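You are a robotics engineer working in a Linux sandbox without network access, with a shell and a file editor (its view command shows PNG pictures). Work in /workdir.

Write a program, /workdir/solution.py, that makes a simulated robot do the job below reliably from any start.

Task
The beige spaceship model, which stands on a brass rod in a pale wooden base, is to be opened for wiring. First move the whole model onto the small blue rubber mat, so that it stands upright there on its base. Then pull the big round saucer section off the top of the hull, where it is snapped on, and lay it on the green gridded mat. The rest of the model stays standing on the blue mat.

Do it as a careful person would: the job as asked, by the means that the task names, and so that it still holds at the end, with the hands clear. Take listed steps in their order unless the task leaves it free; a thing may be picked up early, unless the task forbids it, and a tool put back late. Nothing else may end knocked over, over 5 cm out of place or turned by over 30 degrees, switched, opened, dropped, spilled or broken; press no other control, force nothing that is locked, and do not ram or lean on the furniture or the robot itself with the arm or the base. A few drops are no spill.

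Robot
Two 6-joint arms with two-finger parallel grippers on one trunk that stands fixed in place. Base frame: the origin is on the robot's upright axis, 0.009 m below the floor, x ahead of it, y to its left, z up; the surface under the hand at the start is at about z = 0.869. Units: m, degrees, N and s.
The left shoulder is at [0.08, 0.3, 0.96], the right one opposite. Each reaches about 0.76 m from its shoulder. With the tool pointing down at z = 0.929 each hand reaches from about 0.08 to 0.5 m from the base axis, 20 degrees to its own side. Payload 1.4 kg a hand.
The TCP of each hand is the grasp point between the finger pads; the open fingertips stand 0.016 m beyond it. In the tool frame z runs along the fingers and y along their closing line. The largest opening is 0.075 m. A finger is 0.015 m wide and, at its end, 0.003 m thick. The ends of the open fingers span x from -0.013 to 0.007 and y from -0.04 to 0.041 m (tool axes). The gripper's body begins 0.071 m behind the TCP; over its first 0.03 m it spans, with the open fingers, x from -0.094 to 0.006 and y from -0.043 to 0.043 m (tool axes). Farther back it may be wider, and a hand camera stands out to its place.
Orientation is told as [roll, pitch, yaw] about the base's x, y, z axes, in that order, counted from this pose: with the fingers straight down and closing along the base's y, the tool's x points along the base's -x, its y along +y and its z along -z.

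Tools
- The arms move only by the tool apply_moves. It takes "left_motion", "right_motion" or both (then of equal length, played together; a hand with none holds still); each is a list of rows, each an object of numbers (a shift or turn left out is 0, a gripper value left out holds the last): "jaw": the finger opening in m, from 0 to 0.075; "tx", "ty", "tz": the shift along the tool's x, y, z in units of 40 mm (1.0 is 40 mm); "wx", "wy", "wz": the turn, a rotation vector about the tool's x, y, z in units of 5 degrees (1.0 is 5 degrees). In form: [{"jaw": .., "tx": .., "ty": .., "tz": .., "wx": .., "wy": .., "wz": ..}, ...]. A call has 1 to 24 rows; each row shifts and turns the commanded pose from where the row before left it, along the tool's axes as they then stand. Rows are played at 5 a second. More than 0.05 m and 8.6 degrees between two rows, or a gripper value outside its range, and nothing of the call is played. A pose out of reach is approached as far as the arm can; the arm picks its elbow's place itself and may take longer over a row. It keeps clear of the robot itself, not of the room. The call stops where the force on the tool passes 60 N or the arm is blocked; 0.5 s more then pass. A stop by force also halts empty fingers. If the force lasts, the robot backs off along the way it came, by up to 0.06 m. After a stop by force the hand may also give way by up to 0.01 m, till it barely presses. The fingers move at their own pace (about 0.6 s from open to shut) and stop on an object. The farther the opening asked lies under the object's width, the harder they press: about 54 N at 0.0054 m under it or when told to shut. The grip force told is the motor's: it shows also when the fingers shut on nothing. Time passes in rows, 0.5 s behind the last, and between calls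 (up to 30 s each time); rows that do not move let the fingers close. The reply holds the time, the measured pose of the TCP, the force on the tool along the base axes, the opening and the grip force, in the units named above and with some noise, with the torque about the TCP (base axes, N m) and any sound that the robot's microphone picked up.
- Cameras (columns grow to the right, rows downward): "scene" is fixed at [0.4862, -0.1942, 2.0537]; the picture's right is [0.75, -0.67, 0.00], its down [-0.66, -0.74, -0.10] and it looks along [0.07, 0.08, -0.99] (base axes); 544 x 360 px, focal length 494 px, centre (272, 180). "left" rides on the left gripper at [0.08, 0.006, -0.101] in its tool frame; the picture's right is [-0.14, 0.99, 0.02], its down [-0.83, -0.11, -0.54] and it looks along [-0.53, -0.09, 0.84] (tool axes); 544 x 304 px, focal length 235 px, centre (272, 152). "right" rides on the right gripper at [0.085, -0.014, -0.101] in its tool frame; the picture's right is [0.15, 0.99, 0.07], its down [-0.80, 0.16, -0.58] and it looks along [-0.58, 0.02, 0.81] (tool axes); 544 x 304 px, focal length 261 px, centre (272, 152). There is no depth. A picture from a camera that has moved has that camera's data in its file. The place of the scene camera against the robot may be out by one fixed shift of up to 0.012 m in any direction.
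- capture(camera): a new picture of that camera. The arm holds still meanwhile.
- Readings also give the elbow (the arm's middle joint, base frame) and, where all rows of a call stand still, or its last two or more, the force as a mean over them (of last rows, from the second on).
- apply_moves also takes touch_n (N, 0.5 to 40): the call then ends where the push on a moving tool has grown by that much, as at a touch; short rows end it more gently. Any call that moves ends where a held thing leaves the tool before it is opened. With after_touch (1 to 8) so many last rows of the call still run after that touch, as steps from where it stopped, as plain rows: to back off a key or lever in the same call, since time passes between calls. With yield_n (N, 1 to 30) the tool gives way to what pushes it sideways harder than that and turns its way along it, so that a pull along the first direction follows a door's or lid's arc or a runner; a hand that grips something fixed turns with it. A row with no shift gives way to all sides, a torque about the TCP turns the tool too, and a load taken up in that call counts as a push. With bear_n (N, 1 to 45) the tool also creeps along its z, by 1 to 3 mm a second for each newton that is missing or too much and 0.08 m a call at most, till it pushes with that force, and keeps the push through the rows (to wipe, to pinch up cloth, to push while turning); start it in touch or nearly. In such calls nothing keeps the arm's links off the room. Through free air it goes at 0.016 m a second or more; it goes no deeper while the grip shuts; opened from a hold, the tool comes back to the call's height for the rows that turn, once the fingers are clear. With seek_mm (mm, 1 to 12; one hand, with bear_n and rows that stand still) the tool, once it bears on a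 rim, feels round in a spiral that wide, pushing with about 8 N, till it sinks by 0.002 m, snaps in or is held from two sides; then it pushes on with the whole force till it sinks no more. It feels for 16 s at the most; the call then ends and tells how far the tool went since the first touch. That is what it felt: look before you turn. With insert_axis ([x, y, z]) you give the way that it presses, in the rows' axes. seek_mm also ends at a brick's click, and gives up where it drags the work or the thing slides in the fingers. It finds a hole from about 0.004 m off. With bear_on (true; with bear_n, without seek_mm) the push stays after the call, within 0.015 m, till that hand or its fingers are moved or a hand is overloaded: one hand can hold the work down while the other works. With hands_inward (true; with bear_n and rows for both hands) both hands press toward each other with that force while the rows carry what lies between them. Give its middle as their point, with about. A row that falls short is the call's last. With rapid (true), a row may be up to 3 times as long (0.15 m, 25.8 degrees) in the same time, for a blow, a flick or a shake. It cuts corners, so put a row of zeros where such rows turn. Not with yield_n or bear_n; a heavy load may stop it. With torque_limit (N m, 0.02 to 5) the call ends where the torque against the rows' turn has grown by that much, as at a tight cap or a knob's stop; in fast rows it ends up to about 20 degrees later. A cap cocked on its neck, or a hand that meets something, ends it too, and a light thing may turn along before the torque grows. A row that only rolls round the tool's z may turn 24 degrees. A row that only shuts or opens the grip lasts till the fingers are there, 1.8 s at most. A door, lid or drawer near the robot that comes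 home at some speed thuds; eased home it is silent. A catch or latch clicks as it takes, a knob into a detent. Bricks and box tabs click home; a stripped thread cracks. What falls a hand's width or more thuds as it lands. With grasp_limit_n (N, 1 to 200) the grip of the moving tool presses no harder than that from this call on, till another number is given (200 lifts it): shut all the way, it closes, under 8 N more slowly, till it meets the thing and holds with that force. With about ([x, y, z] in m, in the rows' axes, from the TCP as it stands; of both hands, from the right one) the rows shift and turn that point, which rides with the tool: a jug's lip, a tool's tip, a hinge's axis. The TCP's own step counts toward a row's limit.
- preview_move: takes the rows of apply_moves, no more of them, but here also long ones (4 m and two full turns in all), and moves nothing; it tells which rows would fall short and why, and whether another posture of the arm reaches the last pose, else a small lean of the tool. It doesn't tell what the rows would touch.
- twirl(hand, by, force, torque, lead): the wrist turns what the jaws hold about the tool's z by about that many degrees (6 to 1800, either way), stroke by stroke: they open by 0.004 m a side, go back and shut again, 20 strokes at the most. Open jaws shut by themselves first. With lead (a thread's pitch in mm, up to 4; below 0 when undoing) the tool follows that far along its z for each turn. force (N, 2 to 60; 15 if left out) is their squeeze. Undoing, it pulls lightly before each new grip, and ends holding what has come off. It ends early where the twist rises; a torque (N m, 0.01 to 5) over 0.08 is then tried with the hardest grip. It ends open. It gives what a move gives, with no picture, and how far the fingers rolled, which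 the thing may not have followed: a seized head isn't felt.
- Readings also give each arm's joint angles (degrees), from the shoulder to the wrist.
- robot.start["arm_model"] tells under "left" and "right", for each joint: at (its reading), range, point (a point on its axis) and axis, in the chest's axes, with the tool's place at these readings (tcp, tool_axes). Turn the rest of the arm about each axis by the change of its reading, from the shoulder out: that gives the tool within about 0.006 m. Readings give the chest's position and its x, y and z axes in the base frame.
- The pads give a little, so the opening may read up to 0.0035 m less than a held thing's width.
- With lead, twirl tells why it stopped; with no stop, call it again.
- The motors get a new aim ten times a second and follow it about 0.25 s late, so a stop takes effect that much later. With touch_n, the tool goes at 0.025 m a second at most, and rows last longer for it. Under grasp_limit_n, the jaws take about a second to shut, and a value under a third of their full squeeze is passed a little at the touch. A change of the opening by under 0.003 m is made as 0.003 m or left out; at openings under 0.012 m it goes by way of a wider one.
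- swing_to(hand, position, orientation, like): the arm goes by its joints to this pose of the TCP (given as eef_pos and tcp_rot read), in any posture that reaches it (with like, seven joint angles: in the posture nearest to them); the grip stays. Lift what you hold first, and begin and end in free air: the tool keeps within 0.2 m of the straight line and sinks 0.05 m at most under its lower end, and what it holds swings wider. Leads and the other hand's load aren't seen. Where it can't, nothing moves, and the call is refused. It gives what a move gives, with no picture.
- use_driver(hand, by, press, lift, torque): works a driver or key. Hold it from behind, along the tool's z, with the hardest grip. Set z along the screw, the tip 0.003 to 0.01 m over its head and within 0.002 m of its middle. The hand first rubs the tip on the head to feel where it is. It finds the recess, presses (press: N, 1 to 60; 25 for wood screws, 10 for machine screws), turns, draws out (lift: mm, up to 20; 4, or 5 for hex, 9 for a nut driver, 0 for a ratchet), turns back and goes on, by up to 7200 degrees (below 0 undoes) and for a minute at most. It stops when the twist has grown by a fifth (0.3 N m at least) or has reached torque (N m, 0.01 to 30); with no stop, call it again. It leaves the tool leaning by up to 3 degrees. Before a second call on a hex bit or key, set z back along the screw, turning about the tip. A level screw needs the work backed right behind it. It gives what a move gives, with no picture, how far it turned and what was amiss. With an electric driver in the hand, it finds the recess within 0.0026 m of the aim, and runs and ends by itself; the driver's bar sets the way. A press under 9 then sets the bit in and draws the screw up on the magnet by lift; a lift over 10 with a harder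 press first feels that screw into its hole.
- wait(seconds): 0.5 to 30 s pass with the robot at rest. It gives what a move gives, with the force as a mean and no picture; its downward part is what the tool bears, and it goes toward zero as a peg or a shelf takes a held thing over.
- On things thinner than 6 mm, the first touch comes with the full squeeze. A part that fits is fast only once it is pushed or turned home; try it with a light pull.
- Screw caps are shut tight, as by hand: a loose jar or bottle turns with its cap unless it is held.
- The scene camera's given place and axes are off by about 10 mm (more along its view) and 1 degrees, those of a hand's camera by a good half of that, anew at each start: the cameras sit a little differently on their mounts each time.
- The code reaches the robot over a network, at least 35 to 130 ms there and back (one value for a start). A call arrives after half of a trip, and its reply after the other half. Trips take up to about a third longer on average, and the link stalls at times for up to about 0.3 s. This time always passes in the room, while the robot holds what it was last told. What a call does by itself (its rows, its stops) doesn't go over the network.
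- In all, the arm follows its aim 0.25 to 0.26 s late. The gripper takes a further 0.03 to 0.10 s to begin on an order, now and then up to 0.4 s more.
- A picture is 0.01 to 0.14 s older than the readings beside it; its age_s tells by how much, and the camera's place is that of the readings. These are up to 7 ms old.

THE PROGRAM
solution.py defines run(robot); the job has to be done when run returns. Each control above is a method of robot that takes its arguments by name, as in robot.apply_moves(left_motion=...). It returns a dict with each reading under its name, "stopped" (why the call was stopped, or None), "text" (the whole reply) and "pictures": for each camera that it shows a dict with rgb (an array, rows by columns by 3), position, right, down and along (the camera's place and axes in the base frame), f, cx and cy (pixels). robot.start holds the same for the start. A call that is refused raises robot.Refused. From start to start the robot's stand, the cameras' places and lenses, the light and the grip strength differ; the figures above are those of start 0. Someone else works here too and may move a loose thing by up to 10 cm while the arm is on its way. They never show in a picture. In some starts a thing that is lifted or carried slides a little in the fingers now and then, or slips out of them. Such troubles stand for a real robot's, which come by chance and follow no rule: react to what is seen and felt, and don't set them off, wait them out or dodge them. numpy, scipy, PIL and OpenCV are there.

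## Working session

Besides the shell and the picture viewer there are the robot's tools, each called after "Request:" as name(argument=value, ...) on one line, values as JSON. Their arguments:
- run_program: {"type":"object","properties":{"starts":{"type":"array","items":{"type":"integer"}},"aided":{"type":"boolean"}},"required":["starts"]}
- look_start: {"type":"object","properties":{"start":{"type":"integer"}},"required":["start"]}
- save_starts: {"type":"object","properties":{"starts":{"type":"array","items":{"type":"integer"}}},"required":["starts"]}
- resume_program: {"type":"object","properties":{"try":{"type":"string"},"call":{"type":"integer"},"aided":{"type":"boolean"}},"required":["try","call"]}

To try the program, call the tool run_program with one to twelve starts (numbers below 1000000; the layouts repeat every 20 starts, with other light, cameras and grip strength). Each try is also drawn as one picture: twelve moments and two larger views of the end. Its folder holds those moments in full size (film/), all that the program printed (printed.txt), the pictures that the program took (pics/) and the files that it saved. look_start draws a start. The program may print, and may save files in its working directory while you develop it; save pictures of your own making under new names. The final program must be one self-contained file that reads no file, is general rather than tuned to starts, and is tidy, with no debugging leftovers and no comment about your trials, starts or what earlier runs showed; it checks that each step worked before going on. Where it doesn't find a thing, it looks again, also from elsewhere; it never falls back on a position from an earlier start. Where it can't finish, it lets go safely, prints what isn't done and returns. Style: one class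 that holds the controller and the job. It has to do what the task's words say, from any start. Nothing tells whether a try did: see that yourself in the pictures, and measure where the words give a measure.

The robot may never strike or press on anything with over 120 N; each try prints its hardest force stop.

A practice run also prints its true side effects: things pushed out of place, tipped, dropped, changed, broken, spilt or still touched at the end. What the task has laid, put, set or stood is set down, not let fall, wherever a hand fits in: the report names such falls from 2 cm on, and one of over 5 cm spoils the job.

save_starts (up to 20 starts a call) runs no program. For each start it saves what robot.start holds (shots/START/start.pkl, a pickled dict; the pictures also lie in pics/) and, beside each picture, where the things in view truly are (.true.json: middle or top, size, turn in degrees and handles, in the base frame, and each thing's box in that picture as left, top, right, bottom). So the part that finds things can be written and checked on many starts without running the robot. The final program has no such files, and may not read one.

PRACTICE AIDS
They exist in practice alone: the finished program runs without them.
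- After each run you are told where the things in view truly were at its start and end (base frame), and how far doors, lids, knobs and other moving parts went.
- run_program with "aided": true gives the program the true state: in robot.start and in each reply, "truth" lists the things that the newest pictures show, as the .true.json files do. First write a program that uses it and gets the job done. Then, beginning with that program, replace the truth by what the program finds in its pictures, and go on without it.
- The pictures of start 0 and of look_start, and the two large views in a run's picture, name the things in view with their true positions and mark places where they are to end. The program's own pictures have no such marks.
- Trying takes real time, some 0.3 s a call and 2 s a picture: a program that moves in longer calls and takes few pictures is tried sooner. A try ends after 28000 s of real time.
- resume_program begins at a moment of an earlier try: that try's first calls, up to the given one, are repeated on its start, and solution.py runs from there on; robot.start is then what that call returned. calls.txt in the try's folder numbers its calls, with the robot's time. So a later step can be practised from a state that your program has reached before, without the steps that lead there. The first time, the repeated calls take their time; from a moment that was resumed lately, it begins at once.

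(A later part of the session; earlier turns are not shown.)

```bash
cd /workdir && sed -n 420,820p main.py
```

```text
                        for half, w in zip(mat[3] * size / 2, (u, v))], axis=0) * cell ** 2 / size.prod()

    def score(mat):
        return float((cover(mat, x, y) * votes).sum())

    scale = 1.0 if known is None else known[3]
    patch = np.meshgrid(*[np.arange(-50, 51) * cell] * 2)
    places = []
    for angle in range(0, 180, 6):
        _, value, _, at = cv2.minMaxLoc(cv2.filter2D(votes, -1, cover((0, 0, angle, scale), *patch),
                                                     borderType=cv2.BORDER_CONSTANT)
                                        - cv2.filter2D(np.maximum(votes, 0), -1,
                                                       cover((0, 0, angle, 1.5 * scale), *patch)
                                                       - cover((0, 0, angle, 1.15 * scale), *patch)))
        places.append((value, np.r_[corner + cell * np.array(at), angle, scale]))
    start = max(places, key=lambda item: item[0])[1]
    unit = np.array([0.01, 0.01, 4, 0.05 if known is None else 0.0])
    mat = start + unit * minimize(lambda d: 0.001 * d @ d - score(start + unit * d), np.zeros(4),
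                                  method="Powell", options={"xtol": 0.02, "ftol": 1e-3}).x
    mat[3] = np.clip(mat[3], 0.88, 1.12)
    if known is not None and score(mat) < score(known) + 0.03 and score(known) > -0.03:
        return known
    return mat if score(mat) > (0.5 if known is None else 0.05) else None


def mat_pose(mat, height):
    return pose((mat[0], mat[1], height)) @ turn("z", mat[2])


# ---------------------------------------------------------------- arms

def links_of(model, chest):
    """An arm's kinematics as its readings have them."""
    axes = np.array(model["axis"])[JOINTS] @ chest[:3, :3].T
    tool = Rotation.from_matrix(np.transpose(model["tool_axes"])).as_matrix()
    return SimpleNamespace(at=np.array(model["at"])[JOINTS], limits=np.array(model["range"])[JOINTS].T,
                           points=apply(chest, np.array(model["point"])[JOINTS]),
                           axes=axes / np.linalg.norm(axes, axis=1)[:, None], tool=chest @ pose(model["tcp"], tool))


def arm_of(model, chest):
    """An arm's kinematics, to be corrected by what its camera shows, and the state of its control.

    aim: the joint angles wanted; command: those told to the soft joints, which also hold the
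    bias (steady error) and the give under load (the upward force that the tool is to exert).
    """
    nominal = links_of(model, chest)
    return SimpleNamespace(**vars(nominal), nominal=nominal, camera=None,
                           aim=nominal.at, command=nominal.at, bias=np.zeros(6), load=0.0)


def chain(arm, q):
    """The tool's pose, and a point on each joint's axis and the axis itself."""
    T, points, axes = np.eye(4), [], []
    turns = Rotation.from_rotvec(arm.axes * np.radians(q - arm.at)[:, None]).as_matrix()
    for point, axis, R in zip(arm.points, arm.axes, turns):
        points.append(apply(T, point))
        axes.append(T[:3, :3] @ axis)
        T = T @ pose(point - R @ point, R)
    return T @ arm.tool, np.array(points), np.array(axes)


def forward(arm, q):
    return chain(arm, q)[0]


def jacobian(arm, q):
    """The tool's pose, and its shift and turn for a radian of each joint."""
    tool, points, axes = chain(arm, q)
    return tool, np.c_[np.cross(axes, tool[:3, 3] - points), axes].T


def first_doubt(arm):
    """The covariance of an arm's errors: the zero of each joint (radians), and a shift of the whole.

    The tool's place is read best while it points down; its wrist joints are the least exact.
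    """
    spread = np.diag(np.r_[np.radians([0.8, 0.7, 0.7, 3, 3, 3]), 0.007, 0.007, 0.007])
    spread[6:, :6] = -jacobian(arm, np.array([0, 15, 108, 57, 90, 0]))[1][:3] @ spread[:6, :6]
    return spread @ spread.T


def inverse(arm, T, q=None):
    """The joint angles for a tool pose, nearest to q; None where it is out of reach."""
    if q is None:
        wrist = apply(T, (-0.044, 0, -0.166)) - arm.points[0]
        q = np.array([arm.axes[0, 2] * heading(wrist), 10, 110, -20, 90, 0])
    weights = np.array([1, 1, 1, 0.2, 0.2, 0.2])
    for _ in range(40):
        tool, J = jacobian(arm, q)
        error, J = weights * difference(tool, T), weights[:, None] * J
        if np.linalg.norm(error) < 2e-4:
            return q
        step = np.degrees(J.T @ np.linalg.solve(J @ J.T + 3e-5 * np.eye(6), error))
        q = np.clip(q + step * min(1, 25 / np.abs(step).max()), *arm.limits)
    return None


def easy(arm, q):
    """Whether a posture leaves room for corrections and for the joints' give."""
    return q is not None and bool(np.all((q > arm.limits[0] + (40, 25, 34, 14, 16, 5))
                                         & (q < arm.limits[1] - (60, 10, 9, 6, 16, 5))))


def give(arm, q, load):
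    """The lead that the joints' command needs for the tool to press upward with that force."""
    return np.degrees(jacobian(arm, q)[1][2] * load / (80, 80, 80, 10, 10, 10))


def balls(arm, q):
    """Balls (x, y, z, radius) that fill the hand and the links."""
    tool, points, axes = chain(arm, q)
    wrist = apply(tool, (-0.044, 0, -0.166))
    motor = wrist + 0.062 * axes[4] * np.sign((points[4] - wrist) @ axes[4])
    links = np.vstack([np.linspace(points[1], points[2], 5)[1:], np.linspace(points[2], points[3], 6)[1:], motor])
    return np.vstack([np.c_[apply(tool, HAND_BALLS[:, :3]), HAND_BALLS[:, 3]],
                      np.c_[links, np.full(len(links), 0.037)]])


def clearance(own, obstacles, others=None):
    """The least gap between an arm's balls and convex obstacles or another arm's balls."""
    gaps = [((own[:, :3] @ faces[:, :3].T + faces[:, 3]).max(1) - own[:, 3]).min() for faces in obstacles]
    if others is not None:
        gaps.append((np.linalg.norm(own[:, None, :3] - others[:, :3], axis=2) - own[:, 3:] - others[:, 3]).min())
    return min(gaps, default=1.0)


def paced(arm, path, speed, least):
    """One posture a row along a joint path, at speed (m a row), easing in and out."""
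    poses = [forward(arm, q) for q in path]
    costs = [max(*(apart(a, b) / (speed, min(7, 300 * speed))), np.abs(p - q).max() / 8, 1e-6)
             for a, b, p, q in zip(poses, poses[1:], path, path[1:])]
    marks = np.r_[0, np.cumsum(costs)]
    count = max(least, int(np.ceil(marks[-1])) + (2 if marks[-1] > 1 else 0))
    paces = np.minimum(np.minimum(np.arange(count) + 1, count - np.arange(count)), 3)
    at = marks[-1] * np.cumsum(paces) / paces.sum()
    return np.transpose([np.interp(at, marks, angles) for angles in np.transpose(path)])


def row_between(A, B):
    step = difference(np.eye(4), np.linalg.inv(A) @ B)
    return dict(zip(("tx", "ty", "tz", "wx", "wy", "wz"),
                    map(float, np.r_[step[:3] / 0.04, np.degrees(step[3:]) / 5])))


class ModelOpener:
    """The controller and the job. A RuntimeError tells of a step that cannot be done."""

    def __init__(self, robot):
        self.robot = robot
        self.reading = robot.start
        chest = pose(self.reading["chest position"], np.transpose(self.reading["chest axes"]))
        self.arms = {side: arm_of(self.reading["arm_model"][side], chest) for side in SIDES}
        self.scene_fix = np.eye(4)  # corrects the scene camera's given pose
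        self.doubt = block_diag(np.diag([0.02, 0.02, 0.007]) ** 2, *map(first_doubt, self.arms.values()))
        self.bench = BENCH_GUESS
        self.model = None           # the model's pose, and its shape with or without the saucer
        self.shape = WHOLE
        self.saucer = None          # the saucer's pose where it lies by itself
        self.mats = {"blue": None, "green": None}
        self.held = {}              # "rod" or "saucer", for each hand that is shut on one

    # ------------------------------------------------------------ moving

    def read_tool(self, side):
        axes = Rotation.from_euler("xyz", self.reading[side + "_tcp_rot"], degrees=True).as_matrix()
        return pose(self.reading[side + "_eef_pos"], axes @ np.diag([-1.0, 1, -1]))

    def joints(self, side):
        read = np.array(self.reading[side + "_joint angles"])[JOINTS]
        exact = inverse(self.arms[side].nominal, self.read_tool(side), read)
        return read if exact is None else exact

    def tool(self, side):
        return forward(self.arms[side], self.joints(side))

    def aimed(self, side):
        return forward(self.arms[side], self.arms[side].aim)

    def play(self, side, rows, **limits):
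        """Play rows on an arm. False where they were cut short."""
        try:
            self.reading = self.robot.apply_moves(**{side + "_motion": rows}, **limits)
        except self.robot.Refused:
            self.resume(side)
            return False
        upset = SIDES if self.reading["stopped"] else [side] if "out of reach" in self.reading["text"] else []
        for each in upset:
            self.resume(each)
        return not upset

    def resume(self, side):
        """Take up control from where the arm has come to rest. A stop takes its load off."""
        arm = self.arms[side]
        if self.reading["stopped"] or not self.gripping(side):
            arm.load = 0.0
        arm.aim, arm.bias = self.joints(side), np.zeros(6)
        arm.command = arm.aim + give(arm, arm.aim, arm.load)

    def follow(self, side, path, speed, load=None):
        """Lead the arm through postures while its load changes evenly. False where it was stopped.

        A load of zero takes all strain off the arm, its bias too.
        """
        arm = self.arms[side]
        bias, load = arm.bias * (load != 0), arm.load if load is None else load
        aims = paced(arm, [arm.aim, *path], speed, 1 + int(2 * abs(load - arm.load)))
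        ramps = [np.linspace(*ends, len(aims) + 1)[1:] for ends in ((arm.bias, bias), (arm.load, load))]
        rows = []
        for aim, bias, load in zip(aims, *ramps):
            command = np.clip(aim + bias + give(arm, aim, load), arm.limits[0] + 1, arm.limits[1] - 1)
            parts = 1 + int(max(apart(forward(arm, arm.command), forward(arm, command)) / (0.047, 8.2)))
            poses = [forward(arm.nominal, q) for q in np.linspace(arm.command, command, parts + 1)]
            rows += map(row_between, poses, poses[1:])
            arm.aim, arm.command, arm.bias, arm.load = aim, command, bias, load
        rows.append({"tx": 0.0})
        return all(self.play(side, rows[first:first + 24]) for first in range(0, len(rows), 24))

    def move(self, side, target, speed=0.02, load=None):
        """Move the tool in a straight line. False where it does not get all the way."""
        arm, start = self.arms[side], self.aimed(side)
        count = 1 + int(max(apart(start, target) / (0.01, 3)))
        path = [arm.aim]
        for share in np.arange(1, count + 1) / count:
            q = inverse(arm, between(start, target, share), path[-1])
            if q is None:
                break
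            path.append(q)
        return self.follow(side, path, speed, load) and len(path) > count

    def insist(self, side, target, speed, load=None):
        """Move what a hand holds, and take the move up again where it was cut short."""
        return any(self.gripping(side) and self.move(side, target, speed, load) for _ in range(3))

    def bear(self, side, load):
        return self.follow(side, [self.arms[side].aim], 0.02, load)

    def settle(self, side, within=0.002):
        """Trim the command till the tool is where it is wanted."""
        arm = self.arms[side]
        for _ in range(2):
            if np.all(apart(self.tool(side), self.aimed(side)) < (within, 1.2)):
                break
            arm.bias = arm.bias + 0.8 * np.clip(arm.aim - self.joints(side), -4, 4)
            if not self.follow(side, [arm.aim], 0.02):
                return False
        return True

    def set_jaw(self, side, opening, force=ROD_GRIP):
        return any(self.play(side, [{"jaw": opening}, {"tx": 0.0}], grasp_limit_n=force) for _ in range(2))

    def gripping(self, side):
        return (side in self.held and self.reading[side + "_grasp_force"] > 5
                and 0.004 < self.reading[side + "_grip_width"] < 0.045)

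    def obstacles(self):
        """What an arm has to keep off: the bench, the model, its wires and a saucer that lies about."""
        found = [np.array([[0, 0, 1, -self.bench]])]
        for shape, T in ((self.shape, self.model), (WIRE, self.model), (SAUCER, self.saucer)):
            if T is not None:
                found += obstacle(shape, T)
        return found

    def tucked(self, side):
        """Postures with the hand drawn in toward the shoulder, those turned outward first."""
        arm, outward = self.arms[side], 1 if side == "left" else -1
        return [np.array([arm.axes[0, 2] * outward * azimuth, *bend, 90, 0])
                for azimuth in (50, 70, 30, 90, 10, -10, -30, -50, -70)
                for bend in ((-45, 145, 10), (-45, 165, -20), (-40, 115, 35))]

    def route(self, side, goal):
        """The shortest of some joint paths to a posture that keeps clear of things, or None."""
        arm, other = self.arms[side], self.arms[OTHER[side]]
        obstacles, others = self.obstacles(), balls(other, other.aim)

        def gap(q):
            return clearance(balls(arm, q), obstacles, others)

        def length(stops):
            return (np.abs(np.diff(stops, axis=0)) * (1, 1, 1, 0.6, 0.5, 0.3)).max(1).sum()

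        vias = [np.r_[q[:5], roll] for q in self.tucked(side) for roll in (arm.aim[5], goal[5])]
        near_start, near_goal = (sorted(vias, key=lambda q: length([end, q]))[:10] for end in (arm.aim, goal))
        ways = [[arm.aim, *via, goal] for via in [(), *zip(vias), *product(near_start, near_goal)]]
        for margin in (0.035, 0.012):
            need = min(margin, gap(arm.aim) - 0.002, gap(goal) - 0.002)
            for stops in sorted(ways, key=lambda way: length(way) + 5 * len(way)):
                path = np.vstack([np.linspace(a, b, 2 + int(np.abs(b - a).max() / 3))[1:]
                                  for a, b in zip(stops, stops[1:])])
                if all(gap(q) >= need for q in path):
                    return path
        return None

    def astray(self, side):
        """Whether a free arm rests farther from its command than friction would leave it."""
        arm = self.arms[side]
        return np.any(apart(forward(arm, arm.command), self.tool(side)) > (0.025, 2.5))

    def travel(self, side, goal):
        """Bring an empty hand to a posture through free air."""
        for _ in range(2):
            if self.astray(side):
                self.resume(side)
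            path = None if goal is None else self.route(side, goal)
            if path is None or not self.follow(side, path, 0.04, 0.0):
                return False
            if not self.astray(side):
                break
        return True

    def park(self, side, also_clear_of=()):
        """Draw an arm in, well away from the model and from other poses that it will take."""
        arm, obstacles = self.arms[side], self.obstacles()[1:]
        for T in also_clear_of:
            obstacles += obstacle(self.shape, T) + obstacle(WIRE, T)
        places = sorted(self.tucked(side), key=lambda q: -min(clearance(balls(arm, q), obstacles), 0.12))
        return np.abs(places[0] - arm.aim).max() < 1 or any(self.travel(side, q) for q in places[:4])

    # ------------------------------------------------------------ seeing

    def calibrate(self, side):
        """Find where a hand's camera truly sits, from its picture of the open fingers."""
        arm, best = self.arms[side], 0.0
        for _ in range(3):
            picture, tool = self.robot.capture(camera=side)["pictures"][side], self.read_tool(side)
            view = view_of(picture, camera_pose(picture))
            seen, share = fit(view, FINGERS, tool, view.eye, 0.005, 0.15)
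            if share > best:
                best, arm.camera = share, np.linalg.inv(seen) @ camera_pose(picture)
            if best > SEEN:
                return
            self.follow(side, [arm.aim - (0, 0, 10, 10, 0, 0)], 0.04)
        raise RuntimeError(f"the {side} camera does not show the fingers")

    def look(self, camera):
        """A new view, with the robot's own parts masked."""
        picture = self.robot.capture(camera=camera)["pictures"][camera]
        if camera == "scene":
            view, solids = view_of(picture, self.scene_fix @ camera_pose(picture)), []
        else:
            tool = self.tool(camera)
            view = view_of(picture, tool @ self.arms[camera].camera)
            solids = [apply(tool, solid) for solid in hand_solids(self.reading[camera + "_grip_width"])]
        return without(view, solids)

    def views(self):
        """Ever more views of the bench: from the scene camera, then from the free hands."""
        yield "scene", self.look("scene")
        free = [side for side in SIDES if side not in self.held]
        for side in free:
            self.park(side)
        yield "scene", self.look("scene")
        for side, azimuth in product(free, (0, -35)):
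            arm, outward = self.arms[side], 1 if side == "left" else -1
            if self.travel(side, np.array([arm.axes[0, 2] * outward * azimuth, -25, 105, 60, 90, 0])):
                yield side, self.look(side)

    def register(self, side):
        """Find the model with a hand's camera, and correct that arm and the scene camera by it.

        A Kalman filter shares the mismatch out. Gives the tool's pose in the model's frame, or None.
        """
        arm, first = self.arms[side], 3 + 9 * SIDES.index(side)
        tool, J = jacobian(arm, self.joints(side))
        H = np.zeros((6, len(self.doubt)))
        H[:, :3], H[:, first:first + 9] = -np.eye(6, 3), np.c_[J, np.eye(6, 3)]
        self.doubt[first + 6:first + 9, first + 6:first + 9] += 0.002 ** 2 * np.eye(3)
        expected = H @ self.doubt @ H.T + np.diag([0.002, 0.002, 0.004, 0.016, 0.016, 0.016]) ** 2
        spread = np.sqrt(np.diag(expected))
        seen, share = fit(self.look(side), self.shape, self.model, tool[:3, 3],
                          spread[:3] + 0.002, np.degrees(spread[3:]))
        if share < SEEN:
            return None
        relative = np.linalg.inv(seen) @ tool
        gain = self.doubt @ H.T @ np.linalg.inv(expected)
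        step = gain @ difference(tool, self.model @ relative)
        self.doubt -= gain @ H @ self.doubt
        zeros, shift = np.split(step[first:first + 9], [6])
        arm.at, arm.points, arm.tool = arm.at - np.degrees(zeros), arm.points + shift, pose(shift) @ arm.tool
        self.scene_fix, self.model = pose(step[:3]) @ self.scene_fix, pose(step[:3]) @ self.model
        self.bench += step[2]
        for colour, mat in self.mats.items():
            if mat is not None:
                self.mats[colour] = mat + np.r_[step[:2], 0, 0]
        return relative

    def see_model(self, camera, view):
        """Find the standing model in a view: near its last place, else anywhere on the bench."""
        first, share = self.model is None, 0.0
        tilt = 3 if camera != "scene" else 0.8 if first else 0.15
        if not first:
            T, share = fit(view, self.shape, self.model, self.model[:3, 3], (0.012, 0.012, 0.004), (tilt, tilt, 3))
        if share < SEEN + 0.1:
            T, share = search(view, self.shape, self.bench, range(0, 360, 8), max(tilt, 0.5))
        if share < SEEN or support(view, HULL, T)[1] < SEEN - 0.1:
            return False
        self.model = upright(T)
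        if first and camera == "scene":
            self.model[2, 3] = self.bench
            self.scene_fix = self.model @ np.linalg.inv(T)
        return True
```

```bash
cd /workdir && sed -n 820,1250p main.py; cat dbg.py; cat sm.py; cat fm.py; cat ed.py
```

```text
        return True

    def see_mat(self, colour, camera, view):
        """Find a mat in a view, minding what the model, the saucer and the arms hide of it."""
        solids = [apply(T, solid) for shape, T in ((self.shape, self.model), (SAUCER, self.saucer))
                  if T is not None for solid in shape.solids]
        cube = box(*[(-1, 1)] * 3)
        solids += [ball[:3] + (ball[3] + 0.004) * cube
                   for side in SIDES if side != camera for ball in balls(self.arms[side], self.joints(side))]
        mat = find_mat(without(view, solids), colour, self.bench + MAT_SIZES[colour][2], self.mats[colour])
        if mat is not None:
            self.mats[colour] = mat
        return mat is not None

    def see_saucer(self, camera, view):
        """Find the saucer once it has been pulled: by itself, or left lying on the hull."""
        seat = self.model @ pose(SEAT)
        if fit(view, SAUCER, seat, seat[:3, 3], 0.005, (2, 2, 8))[1] > SEEN + 0.1:
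            self.shape, self.saucer = WHOLE, None
            return True
        share = 0.0
        if self.saucer is not None:
            T, share = fit(view, SAUCER, self.saucer, self.saucer[:3, 3], (0.015, 0.015, 0.006), (6, 6, 8))
        if share < SEEN + 0.1:
            T, share = search(view, SAUCER, self.bench + 0.028, (0, 11), 6)
        if share >= SEEN:
            self.saucer = T
        return share >= SEEN

    def survey(self, needed):
        """Look for the model, the mats and a loose saucer; for those needed, also from elsewhere."""
        wanted = {"model": self.see_model}
        if self.shape is HULL:
            wanted["saucer"] = self.see_saucer
        wanted["blue mat"] = lambda *seen: self.see_mat("blue", *seen)
        wanted["green mat"] = lambda *seen: self.see_mat("green", *seen)
        for camera, view in self.views():
            wanted = {name: see for name, see in wanted.items() if not see(camera, view) and name in needed}
            if not wanted:
                return
        raise RuntimeError("no camera shows the " + " or the ".join(wanted))

    def look_closely(self, side):
        """Show a hand the whole model from a safe distance: the first readings may be out by centimetres."""
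        arm = self.arms[side]
        for aside in (0, 20, -20):
            rod = apply(self.model, rod_at(ROD_HEIGHT))
            outward = rod - arm.points[0]
            distance = max(0.22, np.linalg.norm(outward) - 0.6)
            if (self.travel(side, inverse(arm, grasp_at(rod, heading(outward) + aside, -distance, 18)))
                    and self.see_model("scene", self.look("scene")) and self.register(side) is not None):
                return
            self.survey(["model"])
        raise RuntimeError(f"the {side} camera does not show the model")

    def model_stays(self):
        before = self.model
        return self.see_model("scene", self.look("scene")) and np.all(apart(before, self.model) < (0.012, 4))

    def standing(self, T):
        return at_height(upright(T), self.bench + MAT_SIZES["blue"][2] / 2)

    def track(self, side, hold):
        """Find the held model, which may have slid in the fingers. Gives the tool's pose in its frame."""
        view, tool = self.look("scene"), self.tool(side)
        guess, sunk = tool @ np.linalg.inv(hold), self.standing(self.aimed(side) @ np.linalg.inv(hold))
        seen, share = likeliest(view, self.shape, [
            fit(view, self.shape, T, tool[:3, 3], (0.005, 0.005, 0.01), swing)[0]
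            for T, swing in ((guess, (1.5, 1.5, 4)), (sunk, (3, 3, 7)))])
        slid = np.any(apart(guess, seen) > (0.012, 3))
        self.model = between(guess, seen, 0 if share < SEEN else 1 if slid else 0.5)
        self.see_mat("blue", "scene", view)
        return np.linalg.inv(self.model) @ tool

    def off_mat(self, colour, point):
        """How far a point is from a mat's middle, along the mat and across it."""
        return np.abs(apply(np.linalg.inv(mat_pose(self.mats[colour], 0)), point)[:2])

    def model_placed(self):
        return (self.model is not None and self.mats["blue"] is not None
                and np.linalg.norm(self.off_mat("blue", apply(self.model, MIDDLE))) < 0.019)

    def saucer_placed(self):
        return self.saucer is not None and np.all(self.off_mat("green", self.saucer[:3, 3]) < (0.06, 0.035))

    # ------------------------------------------------------------ planning

    def posture(self, side, poses, obstacles, others=None):
        """The posture for the first of some tool poses, if all are easy and clear of things; else None."""
        arm, q = self.arms[side], None
        for tool in [*poses, poses[0]]:
            q = inverse(arm, tool, q)
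            if not easy(arm, q) or clearance(balls(arm, q), obstacles) < 0.006:
                return None
            if clearance(balls(arm, q), [], others) < 0.025:
                return None
        return q

    def plan_lay(self, side, model, others=None):
        """The tool's pose that lays the saucer in the middle of the green mat, or None."""
        middle = np.r_[self.mats["green"][:2], self.bench + 0.058]
        outward = heading(middle - self.arms[side].points[1])
        for offset in sorted(range(-90, 91, 5), key=abs):
            down = grasp_at(middle, outward + offset, -RIM_GRIP, 22, RIM_ROLL[side])
            poses = [down, backed(down, RIM_STANDOFF + 0.015), raised(down, 0.1)]
            if self.posture(side, poses, obstacle(HULL, model), others) is not None:
                return down
        return None

    def plan_pull(self, model, bend=0):
        """The hand that pulls, with its elbow bent that much at least, and the grasps; or None."""
        hull, whole = obstacle(HULL, model), obstacle(WHOLE, model)[1:]
        pulls = []
        for side in ("right", "left"):
            down = self.plan_lay(side, model)
            for azimuth in () if down is None else (80, 90, 70, 100, 110, 125):
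                rim = grasp_at(SEAT, azimuth, -RIM_GRIP, roll=RIM_ROLL[side])
                q = self.posture(side, way_in(model @ rim) + way_up(model @ rim), hull)
                if q is not None and q[2] > bend:
                    pulls.append((side, rim, down, balls(self.arms[side], q)))
        for angle, (side, rim, down, others) in product(ROD_ANGLES, pulls):
            rod = grasp_at(rod_at(ROD_HEIGHT), angle, 0.012)
            if self.posture(OTHER[side], way_in(model @ rod), whole, others) is not None:
                return side, rim, rod, down
        return None

    def goal(self, azimuth):
        """The model's pose on the blue mat."""
        top = np.r_[self.mats["blue"][:2], self.bench + MAT_SIZES["blue"][2]]
        return pose(top) @ turn("z", azimuth) @ pose(-MIDDLE)

    def plan_carry(self):
        """The hand, its grasp on the rod and the model's heading on the mat.

        The base is turned toward the mat's length as far as leaves the saucer within easy reach.
        """
        now = heading(self.model[:, 0])

        def cost(change):
            return max(abs(wrap(now + change + BASE_TURN - self.mats["blue"][2], 180)), 30) + 0.3 * abs(change)

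        def holding(side, rod, model):
            return self.posture(side, way_in(model @ rod), obstacle(self.shape, model)[1:])

        rated = []
        for angle, beyond, side in product(ROD_ANGLES, (0.014, 0.006), SIDES):
            rod = grasp_at(rod_at(ROD_HEIGHT), angle, beyond)
            q = holding(side, rod, self.model)
            if q is not None:
                rated.append((abs(angle - ROD_ANGLES[0]) + 3 * max(0, 42 - q[2]) - 1800 * beyond, side, rod))
        grasps = [(side, rod) for _, side, rod in sorted(rated, key=lambda item: item[0])]
        changes = sorted(range(-90, 91, 10), key=cost)
        for bend, change in [*product([50], changes[:4]), *product([40, 0], changes)]:
            goal = self.goal(now + change)
            grasp = next((grasp for grasp in grasps if holding(*grasp, goal) is not None), None)
            if grasp and (self.shape is HULL or self.plan_pull(goal, bend)):
                return *grasp, now + change
        raise RuntimeError("no hand can carry the model to the blue mat")

    # ------------------------------------------------------------ the steps

    def approach(self, side, grasp, opening):
        """Bring the fingers round a place on the model, led by the hand's own camera."""
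        target = self.model @ grasp
        if not self.travel(side, inverse(self.arms[side], backed(target, STANDOFF))):
            return False
        for distance in (STANDOFF, 0.05, 0, 0, 0, None):
            relative = self.register(side) if self.held or self.model_stays() else None
            if relative is None:
                break
            target, miss = self.model @ grasp, np.abs(apply(np.linalg.inv(relative), grasp[:3, 3]))
            if np.all(miss < np.array([0.006, 0.0025, 0.005]) * (2 if distance is None else 1)):
                return True
            if distance == STANDOFF:
                self.set_jaw(side, opening)
            if distance is None or not self.move(side, backed(target, distance), 0.012):
                break
            self.settle(side, 0.004 if distance else 0.002)
        self.move(side, backed(target, STANDOFF), 0.015)
        self.set_jaw(side, OPEN)
        return False

    def take(self, side, grasp, what):
        """Grasp the rod or the saucer's rim, and check by the opening that it is held."""
        if not self.approach(side, grasp, AJAR if what == "rod" else OPEN):
            return False
        self.held[side] = what
        self.set_jaw(side, 0.0, ROD_GRIP if what == "rod" else SAUCER_GRIP)
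        if self.gripping(side):
            return True
        self.let_go(side, grasp)
        return False

    def let_go(self, side, grasp):
        """Take the strain off a hand, open it and draw it back the way it came to its grasp."""
        if self.arms[side].load:
            self.bear(side, 0.0)
        start = self.model @ grasp if self.gripping(side) else self.aimed(side)
        self.set_jaw(side, AJAR if self.held.pop(side) == "rod" else OPEN, SAUCER_GRIP)
        self.move(side, start, 0.008)
        self.settle(side, 0.005)
        self.move(side, backed(start, STANDOFF), 0.015)
        self.set_jaw(side, OPEN)

    def lift(self, side):
        """Take over the model's weight, whatever it is, till it leaves the bench."""
        height = self.tool(side)[2, 3]
        for load in np.arange(5.0, 17.0):
            if not self.bear(side, load) or not self.gripping(side):
                return False
            if self.tool(side)[2, 3] > height + 0.01:
                return self.move(side, raised(self.aimed(side), CARRY_HEIGHT), 0.006, load - 1.5)
        return False

    def carry(self, side, azimuth):
        """Carry the model low over the bench, leg by leg, watching it and the mat. Gives the last hold."""
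        first = hold = np.linalg.inv(self.model) @ self.tool(side)
        going = self.lift(side)
        for _ in range(20):
            hold = self.track(side, hold)
            if not (going and self.gripping(side) and np.all(apart(first, hold) < (0.024, 12))):
                break
            now, goal = upright(self.aimed(side) @ np.linalg.inv(hold)), self.goal(azimuth)
            left = apart(at_height(now, goal[2, 3]), goal)
            if np.all(left < (0.004, 3)):
                self.model = goal
                self.move(side, goal @ hold, 0.004)
                self.settle(side, 0.006)
                break
            leg = at_height(between(now, goal, 1 / np.ceil(max(left / (0.05, 15)))), self.bench + CARRY_HEIGHT)
            going = self.settle(side, 0.005) and self.move(side, leg @ hold, 0.012)
        return hold

    def set_down(self, side, hold):
        """Let the bench take the model's weight, and right the model where it has come to lean."""
        for _ in range(3):
            if self.gripping(side):
                self.move(side, self.standing(self.model) @ hold, 0.004, 0.0)
                hold = self.track(side, hold)
            if apart(self.model, upright(self.model))[1] < 3:
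                break
        self.model = self.standing(self.model)

    def move_model(self):
        side, rod, azimuth = self.plan_carry()
        self.park(OTHER[side], [between(self.model, self.goal(azimuth), share) for share in (0.5, 1)])
        if self.take(side, rod, "rod"):
            self.set_down(side, self.carry(side, azimuth))
            self.let_go(side, rod)

    def pull(self, side):
        """Pull upward ever harder, with the other hand pressing down, till the saucer comes off."""
        holder, start = OTHER[side], self.aimed(side)
        height, post = self.tool(side)[2, 3], self.tool(holder)
        for force, hand in product(np.arange(4.0, MOST_PULL + 1, 1.5), (holder, side)):
            self.bear(hand, force if hand == side else -force - 2)
            drift = np.abs(difference(post, self.tool(holder))[:3])
            firm = self.gripping(side) and self.gripping(holder) and np.all(drift < (0.015, 0.015, 0.035))
            if re.search("heard:.*pop", self.reading["text"]) or (firm and self.tool(side)[2, 3] > height + 0.04):
                self.shape = HULL
            if self.shape is HULL or not firm:
                break
        off = self.shape is HULL and self.gripping(side)
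        if off:
            for target in way_up(start):
                self.insist(side, target, 0.02, SAUCER_WEIGHT)
                self.settle(side, 0.012)
        elif self.gripping(side):
            self.bear(side, 0.0)
        else:
            self.resume(side)
        self.bear(holder, 0.0)
        return off

    def bring(self, side, down):
        """Take the held saucer across, high above the bench, and then down to just over its place."""
        start = self.aimed(side)
        swing = turn("z", heading(down[:, 2]) - heading(start[:, 2])) @ pose(axes=start[:3, :3])
        high = at_height(pose(down[:3, 3]) @ swing, min(start[2, 3], down[2, 3] + 0.33))
        for target in (high, raised(down, 0.06)):
            self.insist(side, target, 0.018)

    def lay(self, side, hold, down):
        """Centre the held saucer over the green mat, lower it till the mat bears it, and let go."""
        other = self.arms[OTHER[side]]
        self.see_mat("green", "scene", self.look("scene"))
        fresh = self.plan_lay(side, self.model, balls(other, other.aim))
        self.bring(side, down if fresh is None else fresh)
        for _ in range(4):
            if not (self.settle(side, 0.004) and self.gripping(side)):
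                break
            view, tool = self.look("scene"), self.tool(side)
            guess = tool @ np.linalg.inv(hold)
            seen, share = fit(view, SAUCER, guess, tool[:3, 3], 0.009, (5, 5, 10))
            self.saucer = seen if share > SEEN - 0.06 else guess
            self.see_mat("green", "scene", view)
            miss = np.r_[self.mats["green"][:2] - self.saucer[:2, 3], 0]
            if np.linalg.norm(miss) < 0.008 or not self.move(side, pose(miss) @ self.aimed(side), 0.012):
                break
        self.insist(side, at_height(self.aimed(side), down[2, 3]), 0.005, 0.0)
        self.saucer = pose(np.r_[(self.tool(side) @ np.linalg.inv(hold))[:2, 3], self.bench + 0.028])
        self.held.pop(side)
        for opening in (0.04, 0.062):
            self.set_jaw(side, opening, SAUCER_GRIP)
        self.move(side, backed(self.aimed(side), RIM_STANDOFF), 0.012)
        self.move(side, raised(self.aimed(side), 0.08))
        self.set_jaw(side, OPEN)

    def open_model(self):
        plan = self.plan_pull(self.model)
        if plan is None:
            self.move_model()
            return
        side, rim, rod, down = plan
        if not self.travel(side, inverse(self.arms[side], backed(self.model @ rim, STANDOFF))):
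            self.park(side)
        if not self.take(OTHER[side], rod, "rod"):
            return
        if self.take(side, rim, "saucer"):
            hold = np.linalg.inv(self.model @ pose(SEAT)) @ self.tool(side)
            if self.pull(side):
                self.lay(side, hold, down)
            else:
                self.let_go(side, rim)
        self.let_go(OTHER[side], rod)

    def get_ready(self):
        for side in SIDES:
            self.move(side, raised(self.aimed(side), 0.08), 0.04)
            self.park(side)
            self.calibrate(side)

    def work(self):
        self.get_ready()
        self.survey(["model"])
        far, near = sorted(SIDES, key=lambda side: -np.linalg.norm(self.model[:3, 3] - self.arms[side].points[0]))
        self.look_closely(far)
        self.park(far)
        self.look_closely(near)
        for _ in range(12):
            self.survey(["model", "saucer", "blue mat", "green mat"])
            if not self.model_placed():
                self.move_model()
            elif self.shape is WHOLE:
                self.open_model()
            else:
                break

    def run(self):
        try:
            self.work()
        except RuntimeError as trouble:
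            print("Stopped:", trouble)
        for side in reversed(SIDES):
            self.park(side)
        print(self.model_placed(), self.saucer_placed())


def run(robot):
    ModelOpener(robot).run()


# ================= development logging =================
np.set_printoptions(precision=3, suppress=True, linewidth=220)
_S = SimpleNamespace(depth=0, me=None, truth=None, n=0, pic=0)
def _f(v):
    if isinstance(v, np.ndarray) and v.shape == (4, 4):
        e = Rotation.from_matrix(v[:3, :3]).as_euler("xyz", degrees=True)
        if abs(v[2, 2]) > 0.8: return f"T{v[:3,3]}{e.round(1)}"
        return f"H{v[:3,3]}az{heading(v[:,2]):.0f} dip{-np.degrees(np.arcsin(v[2,2])):.1f}"
    if isinstance(v, SimpleNamespace): return "ns"
    if isinstance(v, (tuple, list)): return "(" + ",".join(map(_f, v[:6])) + ")"
    if isinstance(v, (float, np.floating)): return f"{v:.3f}"
    if isinstance(v, np.ndarray) and v.ndim > 1: return f"arr{v.shape}"
    if isinstance(v, np.ndarray) and v.shape == (6,): return str(v.round())
    return str(v)
def _p(*a):
    with open("log.txt", "a") as f: print(f"[{_S.n:3d}]" + " " * _S.depth, *a, file=f)
def _wrap(name, quiet=False):
    orig = getattr(ModelOpener, name)
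    def w(self, *a, **k):
        _S.me = self
        if not quiet: _p(name, *map(_f, a))
        _S.depth += 1
        try: r = orig(self, *a, **k)
        finally: _S.depth -= 1
        extra = ""
        if name in ("see_model", "register", "track"): extra = f"{_f(self.model)} bench {self.bench:.4f} {_err(self.model)}"
        if name == "register": A = self.arms[a[0]]; extra += f" dq{(A.nominal.at - A.at).round(1)} sh{((A.points - A.nominal.points)[0] * 1000).round()}"
        if name == "see_mat": extra = _f(self.mats[a[0]])
        if name == "see_saucer": extra = _f(self.saucer)
        if name in ("move", "bear", "settle", "set_jaw", "travel"):
            s = a[0]; d = difference(self.aimed(s), self.tool(s))
            extra = f"err{(d[:3]*1000).round()}{np.degrees(d[3:]).round(1)} F{np.array(self.reading[s+'_ft_force'])} w{self.reading[s+'_grip_width']} g{self.reading[s+'_grasp_force']}"
        _p(name if quiet else "=" + name, *(map(_f, a) if quiet else ()), "->", _f(r), extra)
        return r
    setattr(ModelOpener, name, w)
def _err(T):
    o = (_S.truth or {}).get("spaceship model")
    if o is None or T is None: return ""
    return f"vs true {((apply(T, (-.055, -.006, .1725)) - o['centre']) * 1000).round()} yaw {o.get('yaw')} tilt {o.get('tilt')} foot {o.get('foot_top_z')}"
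for _n in "park calibrate survey look_closely approach take let_go lift carry move_model pull lay open_model fetch_saucer set_down".split():
    if hasattr(ModelOpener, _n): _wrap(_n)
for _n in "move bear settle set_jaw travel see_model see_mat see_saucer register plan_carry track resume".split(): _wrap(_n, True)
_fit0, _search0 = fit, search
def _draw(view, shape, T):
    im = cv2.resize((view.rgb[..., ::-1] * 255).astype(np.uint8), None, fx=2, fy=2, interpolation=cv2.INTER_CUBIC)
    e = outline(view, shape, T, 3)
    if len(e.points):
        for p, b in zip(e.pixels, match(view, e, 1)[1]):
            cv2.circle(im, tuple(((p + 0.5) * 2).astype(int).tolist()), 1, (0, 255, 0) if b > 0.5 else (0, 0, 255), -1)
    _S.pic += 1
    cv2.imwrite(f"fit_{_S.n:03d}_{_S.pic:02d}.jpg", im)
def fit(view, shape, guess, *a):
    T, s = _fit0(view, shape, guess, *a)
    if not getattr(_S, "mute", False):
        d = difference(pose(a[0]), T @ np.linalg.inv(guess) @ pose(a[0]))
        _p("fit", _f(T), f"share {s:.2f} moved{(d[:3]*1000).round()}{np.degrees(d[3:]).round(1)}", _err(T) if (shape is WHOLE or shape is HULL) and len(view.rgb) == 360 else "")
        _draw(view, shape, T)
    return T, s
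def search(view, shape, *a):
    _S.mute = True
    T, s = _search0(view, shape, *a)
    _S.mute = False
    _p("search", _f(T), f"share {s:.2f}")
    if T is not None: _draw(view, shape, T)
    return T, s
class _Robot:
    def __init__(self, robot): self.r = robot; self.start = robot.start; self.Refused = robot.Refused
    def __getattr__(self, name):
        def call(**k):
            r = getattr(self.r, name)(**k); _S.n += 1
            t = r.get("truth")
            with open("raw.txt", "a") as f: print(f"#### {_S.n} {name}", {a: ([{x: round(y, 3) for x, y in row.items()} for row in b] if isinstance(b, list) and isinstance(b[0], dict) else b) for a, b in k.items()}, "\n" + r["text"][:1500], file=f)
            if t:
                t = t["things"] if isinstance(t, dict) and "things" in t else t
                for o in t:
                    old = (_S.truth or {}).get(o["name"])
                    if old and "centre" in o and "centre" in old and np.linalg.norm(np.subtract(o["centre"], old["centre"])) > 0.008 and not any(w in o["name"] for w in ("tape", "wire", "deflector")):
                        _p("TRUTH moved", o["name"], old["centre"], o["centre"], "yaw", o.get("yaw"), "tilt", o.get("tilt"), o.get("foot_top_z"))
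                _S.truth = {**(_S.truth or {}), **{o["name"]: o for o in t}}
            notes = [l for l in r["text"].split("\n") if any(w in l for w in ("heard", "reach", "left the", "slip"))]
            if r.get("stopped") or notes: _p("!!", r.get("stopped"), notes)
            return r
        return call
def run(robot):
    m = ModelOpener(_Robot(robot)); m.run()
    print("time", m.reading["time"])
import warnings; warnings.simplefilter("ignore")
import sys,glob,re
for d in sorted(glob.glob(f'runs/{sys.argv[1]}_*'),key=lambda s:int(s.split('start')[1])):
    L=open(d+'/log.txt').read().split('\n')
    c=lambda w:sum(1 for l in L if re.search(w,l))
    print(d[5:],'carries',c(r'\] +carry'),'takes',c(r'\] +take'),'pulls',c(r'\] +pull'),'regs',c('register'),'minshare',min(float(x) for l in L for x in re.findall(r'share (\S+)',l)))
    for i,l in enumerate(L):
        if ('!!' in l and 'None [\'heard: pop\']' not in l) or '-> False' in l or '-> None T' in l or ('TRUTH' in l and 'spaceship' not in l and 'saucer' not in l): print('    ',re.sub(' +',' ',l)[:170])
import cv2,numpy as np,sys,glob
# fm.py run scale n n n...
d=sys.argv[1];sc=float(sys.argv[2]);ims=[]
for n in sys.argv[3:]:
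    f=sorted(glob.glob(f'runs/{d}/fit_{int(n):03d}_*.jpg'))[0]
    im=cv2.imread(f)
    if im.shape[0]==608: im=im[::-1,::-1].copy()
    cv2.putText(im,n,(5,25),0,0.9,(0,255,255),2);ims.append(im)
H=max(i.shape[0] for i in ims)
ims=[cv2.resize(cv2.copyMakeBorder(i,0,H-i.shape[0],0,0,0),None,fx=sc,fy=sc,interpolation=cv2.INTER_AREA) for i in ims]
if len(ims)%2: ims.append(ims[0]*0)
cv2.imwrite('v/m.png',np.vstack([np.hstack(ims[k:k+2]) for k in range(0,len(ims),2)]))
class Ed:
    def __init__(s,f='main.py'): s.f=f;s.s=open(f).read()
    def rep(s,a,b):
        assert s.s.count(a)==1,(s.s.count(a),a)
        s.s=s.s.replace(a,b)
    def span(s,a,z,b):
        assert s.s.count(a)==1,(s.s.count(a),a)
        i=s.s.index(a);j=s.s.index(z,i+1);s.s=s.s[:i]+b+s.s[j:]
    def save(s): open(s.f,'w').write(s.s)
```

```bash
cd /workdir && tail -70 runs/017_start15/log.txt | cut -c1-220; ls runs/017_start15 | head -80
```

```text
[108]    TRUTH moved saucer section [0.546, -0.122, 1.395] [0.576, -0.132, 1.292] yaw -46.0 tilt 4 [1.251, 1.332]
[109]    TRUTH moved saucer section [0.576, -0.132, 1.292] [0.575, -0.136, 1.274] yaw -46.0 tilt 1 [1.24, 1.307]
[109]   move right H[ 0.519 -0.169  1.286]az34 dip0.0 0.020 1.000 -> True err[ 4.  3. -5.][0.2 0.5 0.1] F[ 0.9 -0.3 -2.3] w0.0264 g24.2
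[109]   settle right 0.012 -> True err[ 4.  3. -5.][0.2 0.5 0.1] F[ 0.9 -0.3 -2.3] w0.0264 g24.2
[110]    TRUTH moved saucer section [0.575, -0.136, 1.274] [0.509, -0.183, 1.277] yaw -46.0 tilt 1 [1.245, 1.309]
[110]   move right H[ 0.453 -0.213  1.286]az34 dip0.0 0.020 1.000 -> True err[ 5.  1. -1.][0.  0.2 0.1] F[1.6 0.4 0.4] w0.0264 g24.0
[110]   settle right 0.012 -> True err[ 5.  1. -1.][0.  0.2 0.1] F[1.6 0.4 0.4] w0.0264 g24.0
[112]   bear left 0.000 -> True err[-0. -4.  2.][-1.9 -0.6 -0.5] F[-1.1 -0.5  0.2] w0.0088 g51.2
[112]  =pull -> True 
[112]  lay right H[-0.013 -0.068  0.   ]az80 dip-0.1 H[ 0.396 -0.4    0.914]az6 dip22.0
[113]   see_mat green scene ns -> True [ 0.462 -0.394 93.532  0.905]
[114]    TRUTH moved saucer section [0.51, -0.183, 1.277] [0.46, -0.406, 1.235] yaw -75.0 tilt 1 [1.202, 1.267]
[114]   move right H[ 0.393 -0.399  1.245]az5 dip0.0 0.018 None -> True err[ 4. -1. -1.][0.3 0.2 0. ] F[ 1.8 -0.2  1.1] w0.0264 g24.2
[115]    TRUTH moved saucer section [0.46, -0.406, 1.235] [0.457, -0.412, 0.935] yaw -77.0 tilt 24 [0.854, 1.015]
[115]   move right H[ 0.393 -0.399  0.975]az5 dip22.0 0.018 None -> True err[ 2. -2.  1.][ 0.   0.2 -0.3] F[-1.7  0.   0.5] w0.0252 g23.7
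[115]   settle right 0.004 -> True err[ 2. -2.  1.][ 0.   0.2 -0.3] F[-1.7  0.   0.5] w0.0252 g23.7
[116]   fit T[ 0.462 -0.395  0.947][-23.4   5.3 -77.4] share 0.33 moved[ 5.  2. -1.][ 0.9  1.7 -1.1] 
[116]   see_mat green scene ns -> True [ 0.462 -0.394 93.532  0.905]
[117]    TRUTH moved saucer section [0.457, -0.412, 0.935] [0.462, -0.412, 0.897] yaw -75.0 tilt 19 [0.828, 0.966]
[117]   move right H[ 0.393 -0.399  0.914]az5 dip22.0 0.005 0.000 -> True err[ 4. -4. 16.][-1.2 -3.2  0.5] F[-2.4  0.6  5.8] w0.0248 g22.9
[118]    TRUTH moved saucer section [0.462, -0.412, 0.897] [0.459, -0.416, 0.887] yaw -75.0 tilt 14 [0.82, 0.954]
[118]   set_jaw right 0.040 24 -> True err[ 2. -5.  7.][-0.3 -1.3 -0.3] F[-2.  -0.9  2.4] w0.04 g0.7
[119]   set_jaw right 0.062 24 -> True err[ 1. -3.  5.][-0.4 -0.8 -0.1] F[-0.7 -1.7  2.1] w0.062 g0.3
[120]   move right H[ 0.309 -0.406  0.914]az5 dip22.0 0.012 -> True err[ 1. -2. -1.][ 0.1 -0.  -0.3] F[ 1.7 -3.4 -1.2] w0.062 g0.0
[121]   move right H[ 0.309 -0.406  0.994]az5 dip22.0 -> True err[ 0.  1. -4.][ 0.5  0.2 -0.3] F[ 0.9  0.7 -2.7] w0.062 g0.2
[122]   set_jaw right 0.075 -> True err[-0.  1. -2.][ 0.2  0.1 -0.2] F[ 0.7  1.  -1.8] w0.0748 g0.2
[122]  =lay -> None 
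[122]  let_go left H[0.008 0.007 0.202]az55 dip-0.0
[123]   set_jaw left 0.034 24 -> True err[-0. -2.  2.][-0.2 -0.4 -0.5] F[1.2 0.  0.1] w0.0336 g0.2
[124]   move left H[ 0.543 -0.028  1.066]az9 dip-0.0 0.008 -> True err[ 1. -1.  2.][-0.1 -0.4 -0.2] F[ 0.5 -0.5  0.4] w0.0336 g0.0
[124]   settle left 0.005 -> True err[ 1. -1.  2.][-0.1 -0.4 -0.2] F[ 0.5 -0.5  0.4] w0.0336 g0.0
[125]   move left H[ 0.425 -0.046  1.066]az9 dip-0.0 0.015 -> True err[ 2. -1. -4.][ 0.8  0.3 -0.5] F[ 3.4 -5.  -0.3] w0.0336 g0.0
[126]   set_jaw left 0.075 -> True err[ 2. -0. -5.][ 0.7  0.3 -0.1] F[ 2.7 -3.2 -0.4] w0.0748 g0.1
[126]  =let_go -> None 
[126] =open_model -> None 
[126] survey (model,saucer,blue mat,green mat)
[127]   fit T[ 0.533 -0.029  0.862][  0.1   0.1 -46.3] share 0.79 moved[ 1. -2. -1.][0.1 0.  0.1] vs true [5. 8. 1.] yaw -47.0 tilt 0 foot [0.862, 1.207]
[127]  see_model scene ns -> True T[ 0.533 -0.029  0.862][  0.    0.  -46.3] bench 0.8569 vs true [5. 8. 1.] yaw -47.0 tilt 0 foot [0.862, 1.207]
[127]   fit T[ 0.622 -0.109  1.223][  0.5   0.3 -50. ] share 0.16 moved[10.  2. -8.][ 0.6 -0.1 -3.7] 
[127]   fit T[ 0.505 -0.387  0.88 ][  0.2 -14.4   5.5] share 0.35 moved[43. 11. -4.][  0.9 -14.4   5.5] 
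[127]   search T[ 0.474 -0.384  0.881][-0.6 -1.7  0.8] share 0.35
[127]  see_saucer scene ns -> False T[ 0.462 -0.398  0.885][0. 0. 0.]
[127]  see_mat blue scene ns -> True [ 0.511 -0.021 93.141  0.884]
[127]  see_mat green scene ns -> True [ 0.462 -0.394 93.532  0.905]
[127]  park left
[129]   travel left [-50. -45. 145.  10.  90.   0.] -> True err[0. 1. 5.][ 0.3 -0.1 -0.1] F[ 1.9 -0.7  2.5] w0.0748 g0.1
[129]  =park -> True 
[129]  park right
[130]   travel right [-50. -45. 145.  10.  90.   0.] -> True err[-2.  1. -7.][ 0.9  0.  -0.1] F[-1.4 -1.5 -2.4] w0.0748 g0.0
[130]  =park -> True 
[131]   fit T[ 0.625 -0.109  1.223][ -0.2   0.9 -49.5] share 0.16 moved[13.  2. -7.][ 0.6  0.7 -3.2] 
[131]   fit T[ 0.476 -0.388  0.878][ 0.1 -1.  -0.4] share 0.33 moved[14. 10. -6.][ 0.1 -1.  -0.4] 
[131]   search T[ 0.508 -0.381  0.885][ -0.3 -15.2   9.6] share 0.34
[131]  see_saucer scene ns -> False T[ 0.462 -0.398  0.885][0. 0. 0.]
[132]  travel left [ -0. -25. 105.  60.  90.   0.] -> True err[ 0.  0. -0.][ 0.2 -0.  -0.5] F[-1.1  0.5 -2. ] w0.0748 g0.0
[133]   fit T[ 0.612 -0.115  1.214][ -0.5   0.4 -47.2] share 0.08 moved[  1.  -4. -16.][-0.1  0.6 -0.9] 
[133]   fit T[ 0.462 -0.398  0.885][0. 0. 0.] share 0.00 moved[0. 0. 0.][0. 0. 0.] 
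[133]   search T[0.614 0.559 0.894][ 0.7  9.8 12.8] share 0.51
[133]  see_saucer left ns -> False T[ 0.462 -0.398  0.885][0. 0. 0.]
[134]  travel left [ 35. -25. 105.  60.  90.   0.] -> True err[-0.  1.  0.][ 0.3 -0.3 -0.2] F[-0.5  1.9 -1.6] w0.0748 g0.0
[135]   fit T[ 0.617 -0.099  1.244][ -2.6  -3.1 -48.6] share 0.13 moved[ 5. 12. 13.][-4.  -0.1 -2.4] 
[135]   fit T[ 0.457 -0.4    0.884][7.1 2.1 4.6] share 0.54 moved[-5. -1. -1.][7.  2.4 4.4] 
[135]   search T[ 0.418 -0.327  0.898][1.1 0.3 9.7] share 0.64
[135]  see_saucer left ns -> True T[ 0.418 -0.327  0.898][1.1 0.3 9.7]
[135] =survey -> None 
[135] park right
[135] =park -> True 
[135] park left
[136]  travel left [-50. -45. 145.  10.  90.   0.] -> True err[1. 1. 3.][ 0.2  0.1 -0.1] F[ 2.4 -0.3  0.7] w0.0748 g0.1
[136] =park -> True 
calls.txt
film
film.png
fit_003_01.jpg
fit_006_02.jpg
fit_007_03.jpg
fit_009_04.jpg
fit_010_05.jpg
fit_013_06.jpg
fit_014_07.jpg
fit_015_08.jpg
fit_017_09.jpg
fit_018_10.jpg
fit_021_11.jpg
fit_022_12.jpg
fit_025_13.jpg
fit_026_14.jpg
fit_028_15.jpg
fit_029_16.jpg
fit_036_17.jpg
fit_036_18.jpg
fit_039_19.jpg
fit_039_20.jpg
fit_042_21.jpg
fit_042_22.jpg
fit_044_23.jpg
fit_044_24.jpg
fit_046_25.jpg
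fit_046_26.jpg
fit_048_27.jpg
fit_048_28.jpg
fit_050_29.jpg
fit_050_30.jpg
fit_054_31.jpg
fit_054_32.jpg
fit_060_33.jpg
fit_064_34.jpg
fit_065_35.jpg
fit_068_36.jpg
fit_069_37.jpg
fit_071_38.jpg
fit_072_39.jpg
fit_075_40.jpg
fit_076_41.jpg
fit_079_42.jpg
fit_082_43.jpg
fit_085_44.jpg
fit_088_45.jpg
fit_116_46.jpg
fit_127_47.jpg
fit_127_48.jpg
fit_127_49.jpg
fit_127_50.jpg
fit_131_51.jpg
fit_131_52.jpg
fit_131_53.jpg
fit_133_54.jpg
fit_133_55.jpg
fit_133_56.jpg
fit_135_57.jpg
fit_135_58.jpg
fit_135_59.jpg
log.txt
pics
printed.txt
raw.txt
solution.py
```

```bash
cd /workdir && python3 fm.py 017_start15 0.8 127 131 && cp v/m.png v/m15.png && python3 fm.py 017_start17 0.8 125 129 && cp v/m.png v/m17.png
```

```text
(no output)
```

```bash
cd /workdir && python3 -c "
import cv2,numpy as np,glob
a=cv2.imread('runs/017_start15/fit_131_52.jpg'); b=cv2.imread(sorted(glob.glob('runs/017_start17/fit_129_*.jpg'))[1])
cv2.imwrite('v/m.png',cv2.resize(np.hstack([a,b]),None,fx=.8,fy=.8,interpolation=cv2.INTER_AREA))"
```

```text
(no output)
```

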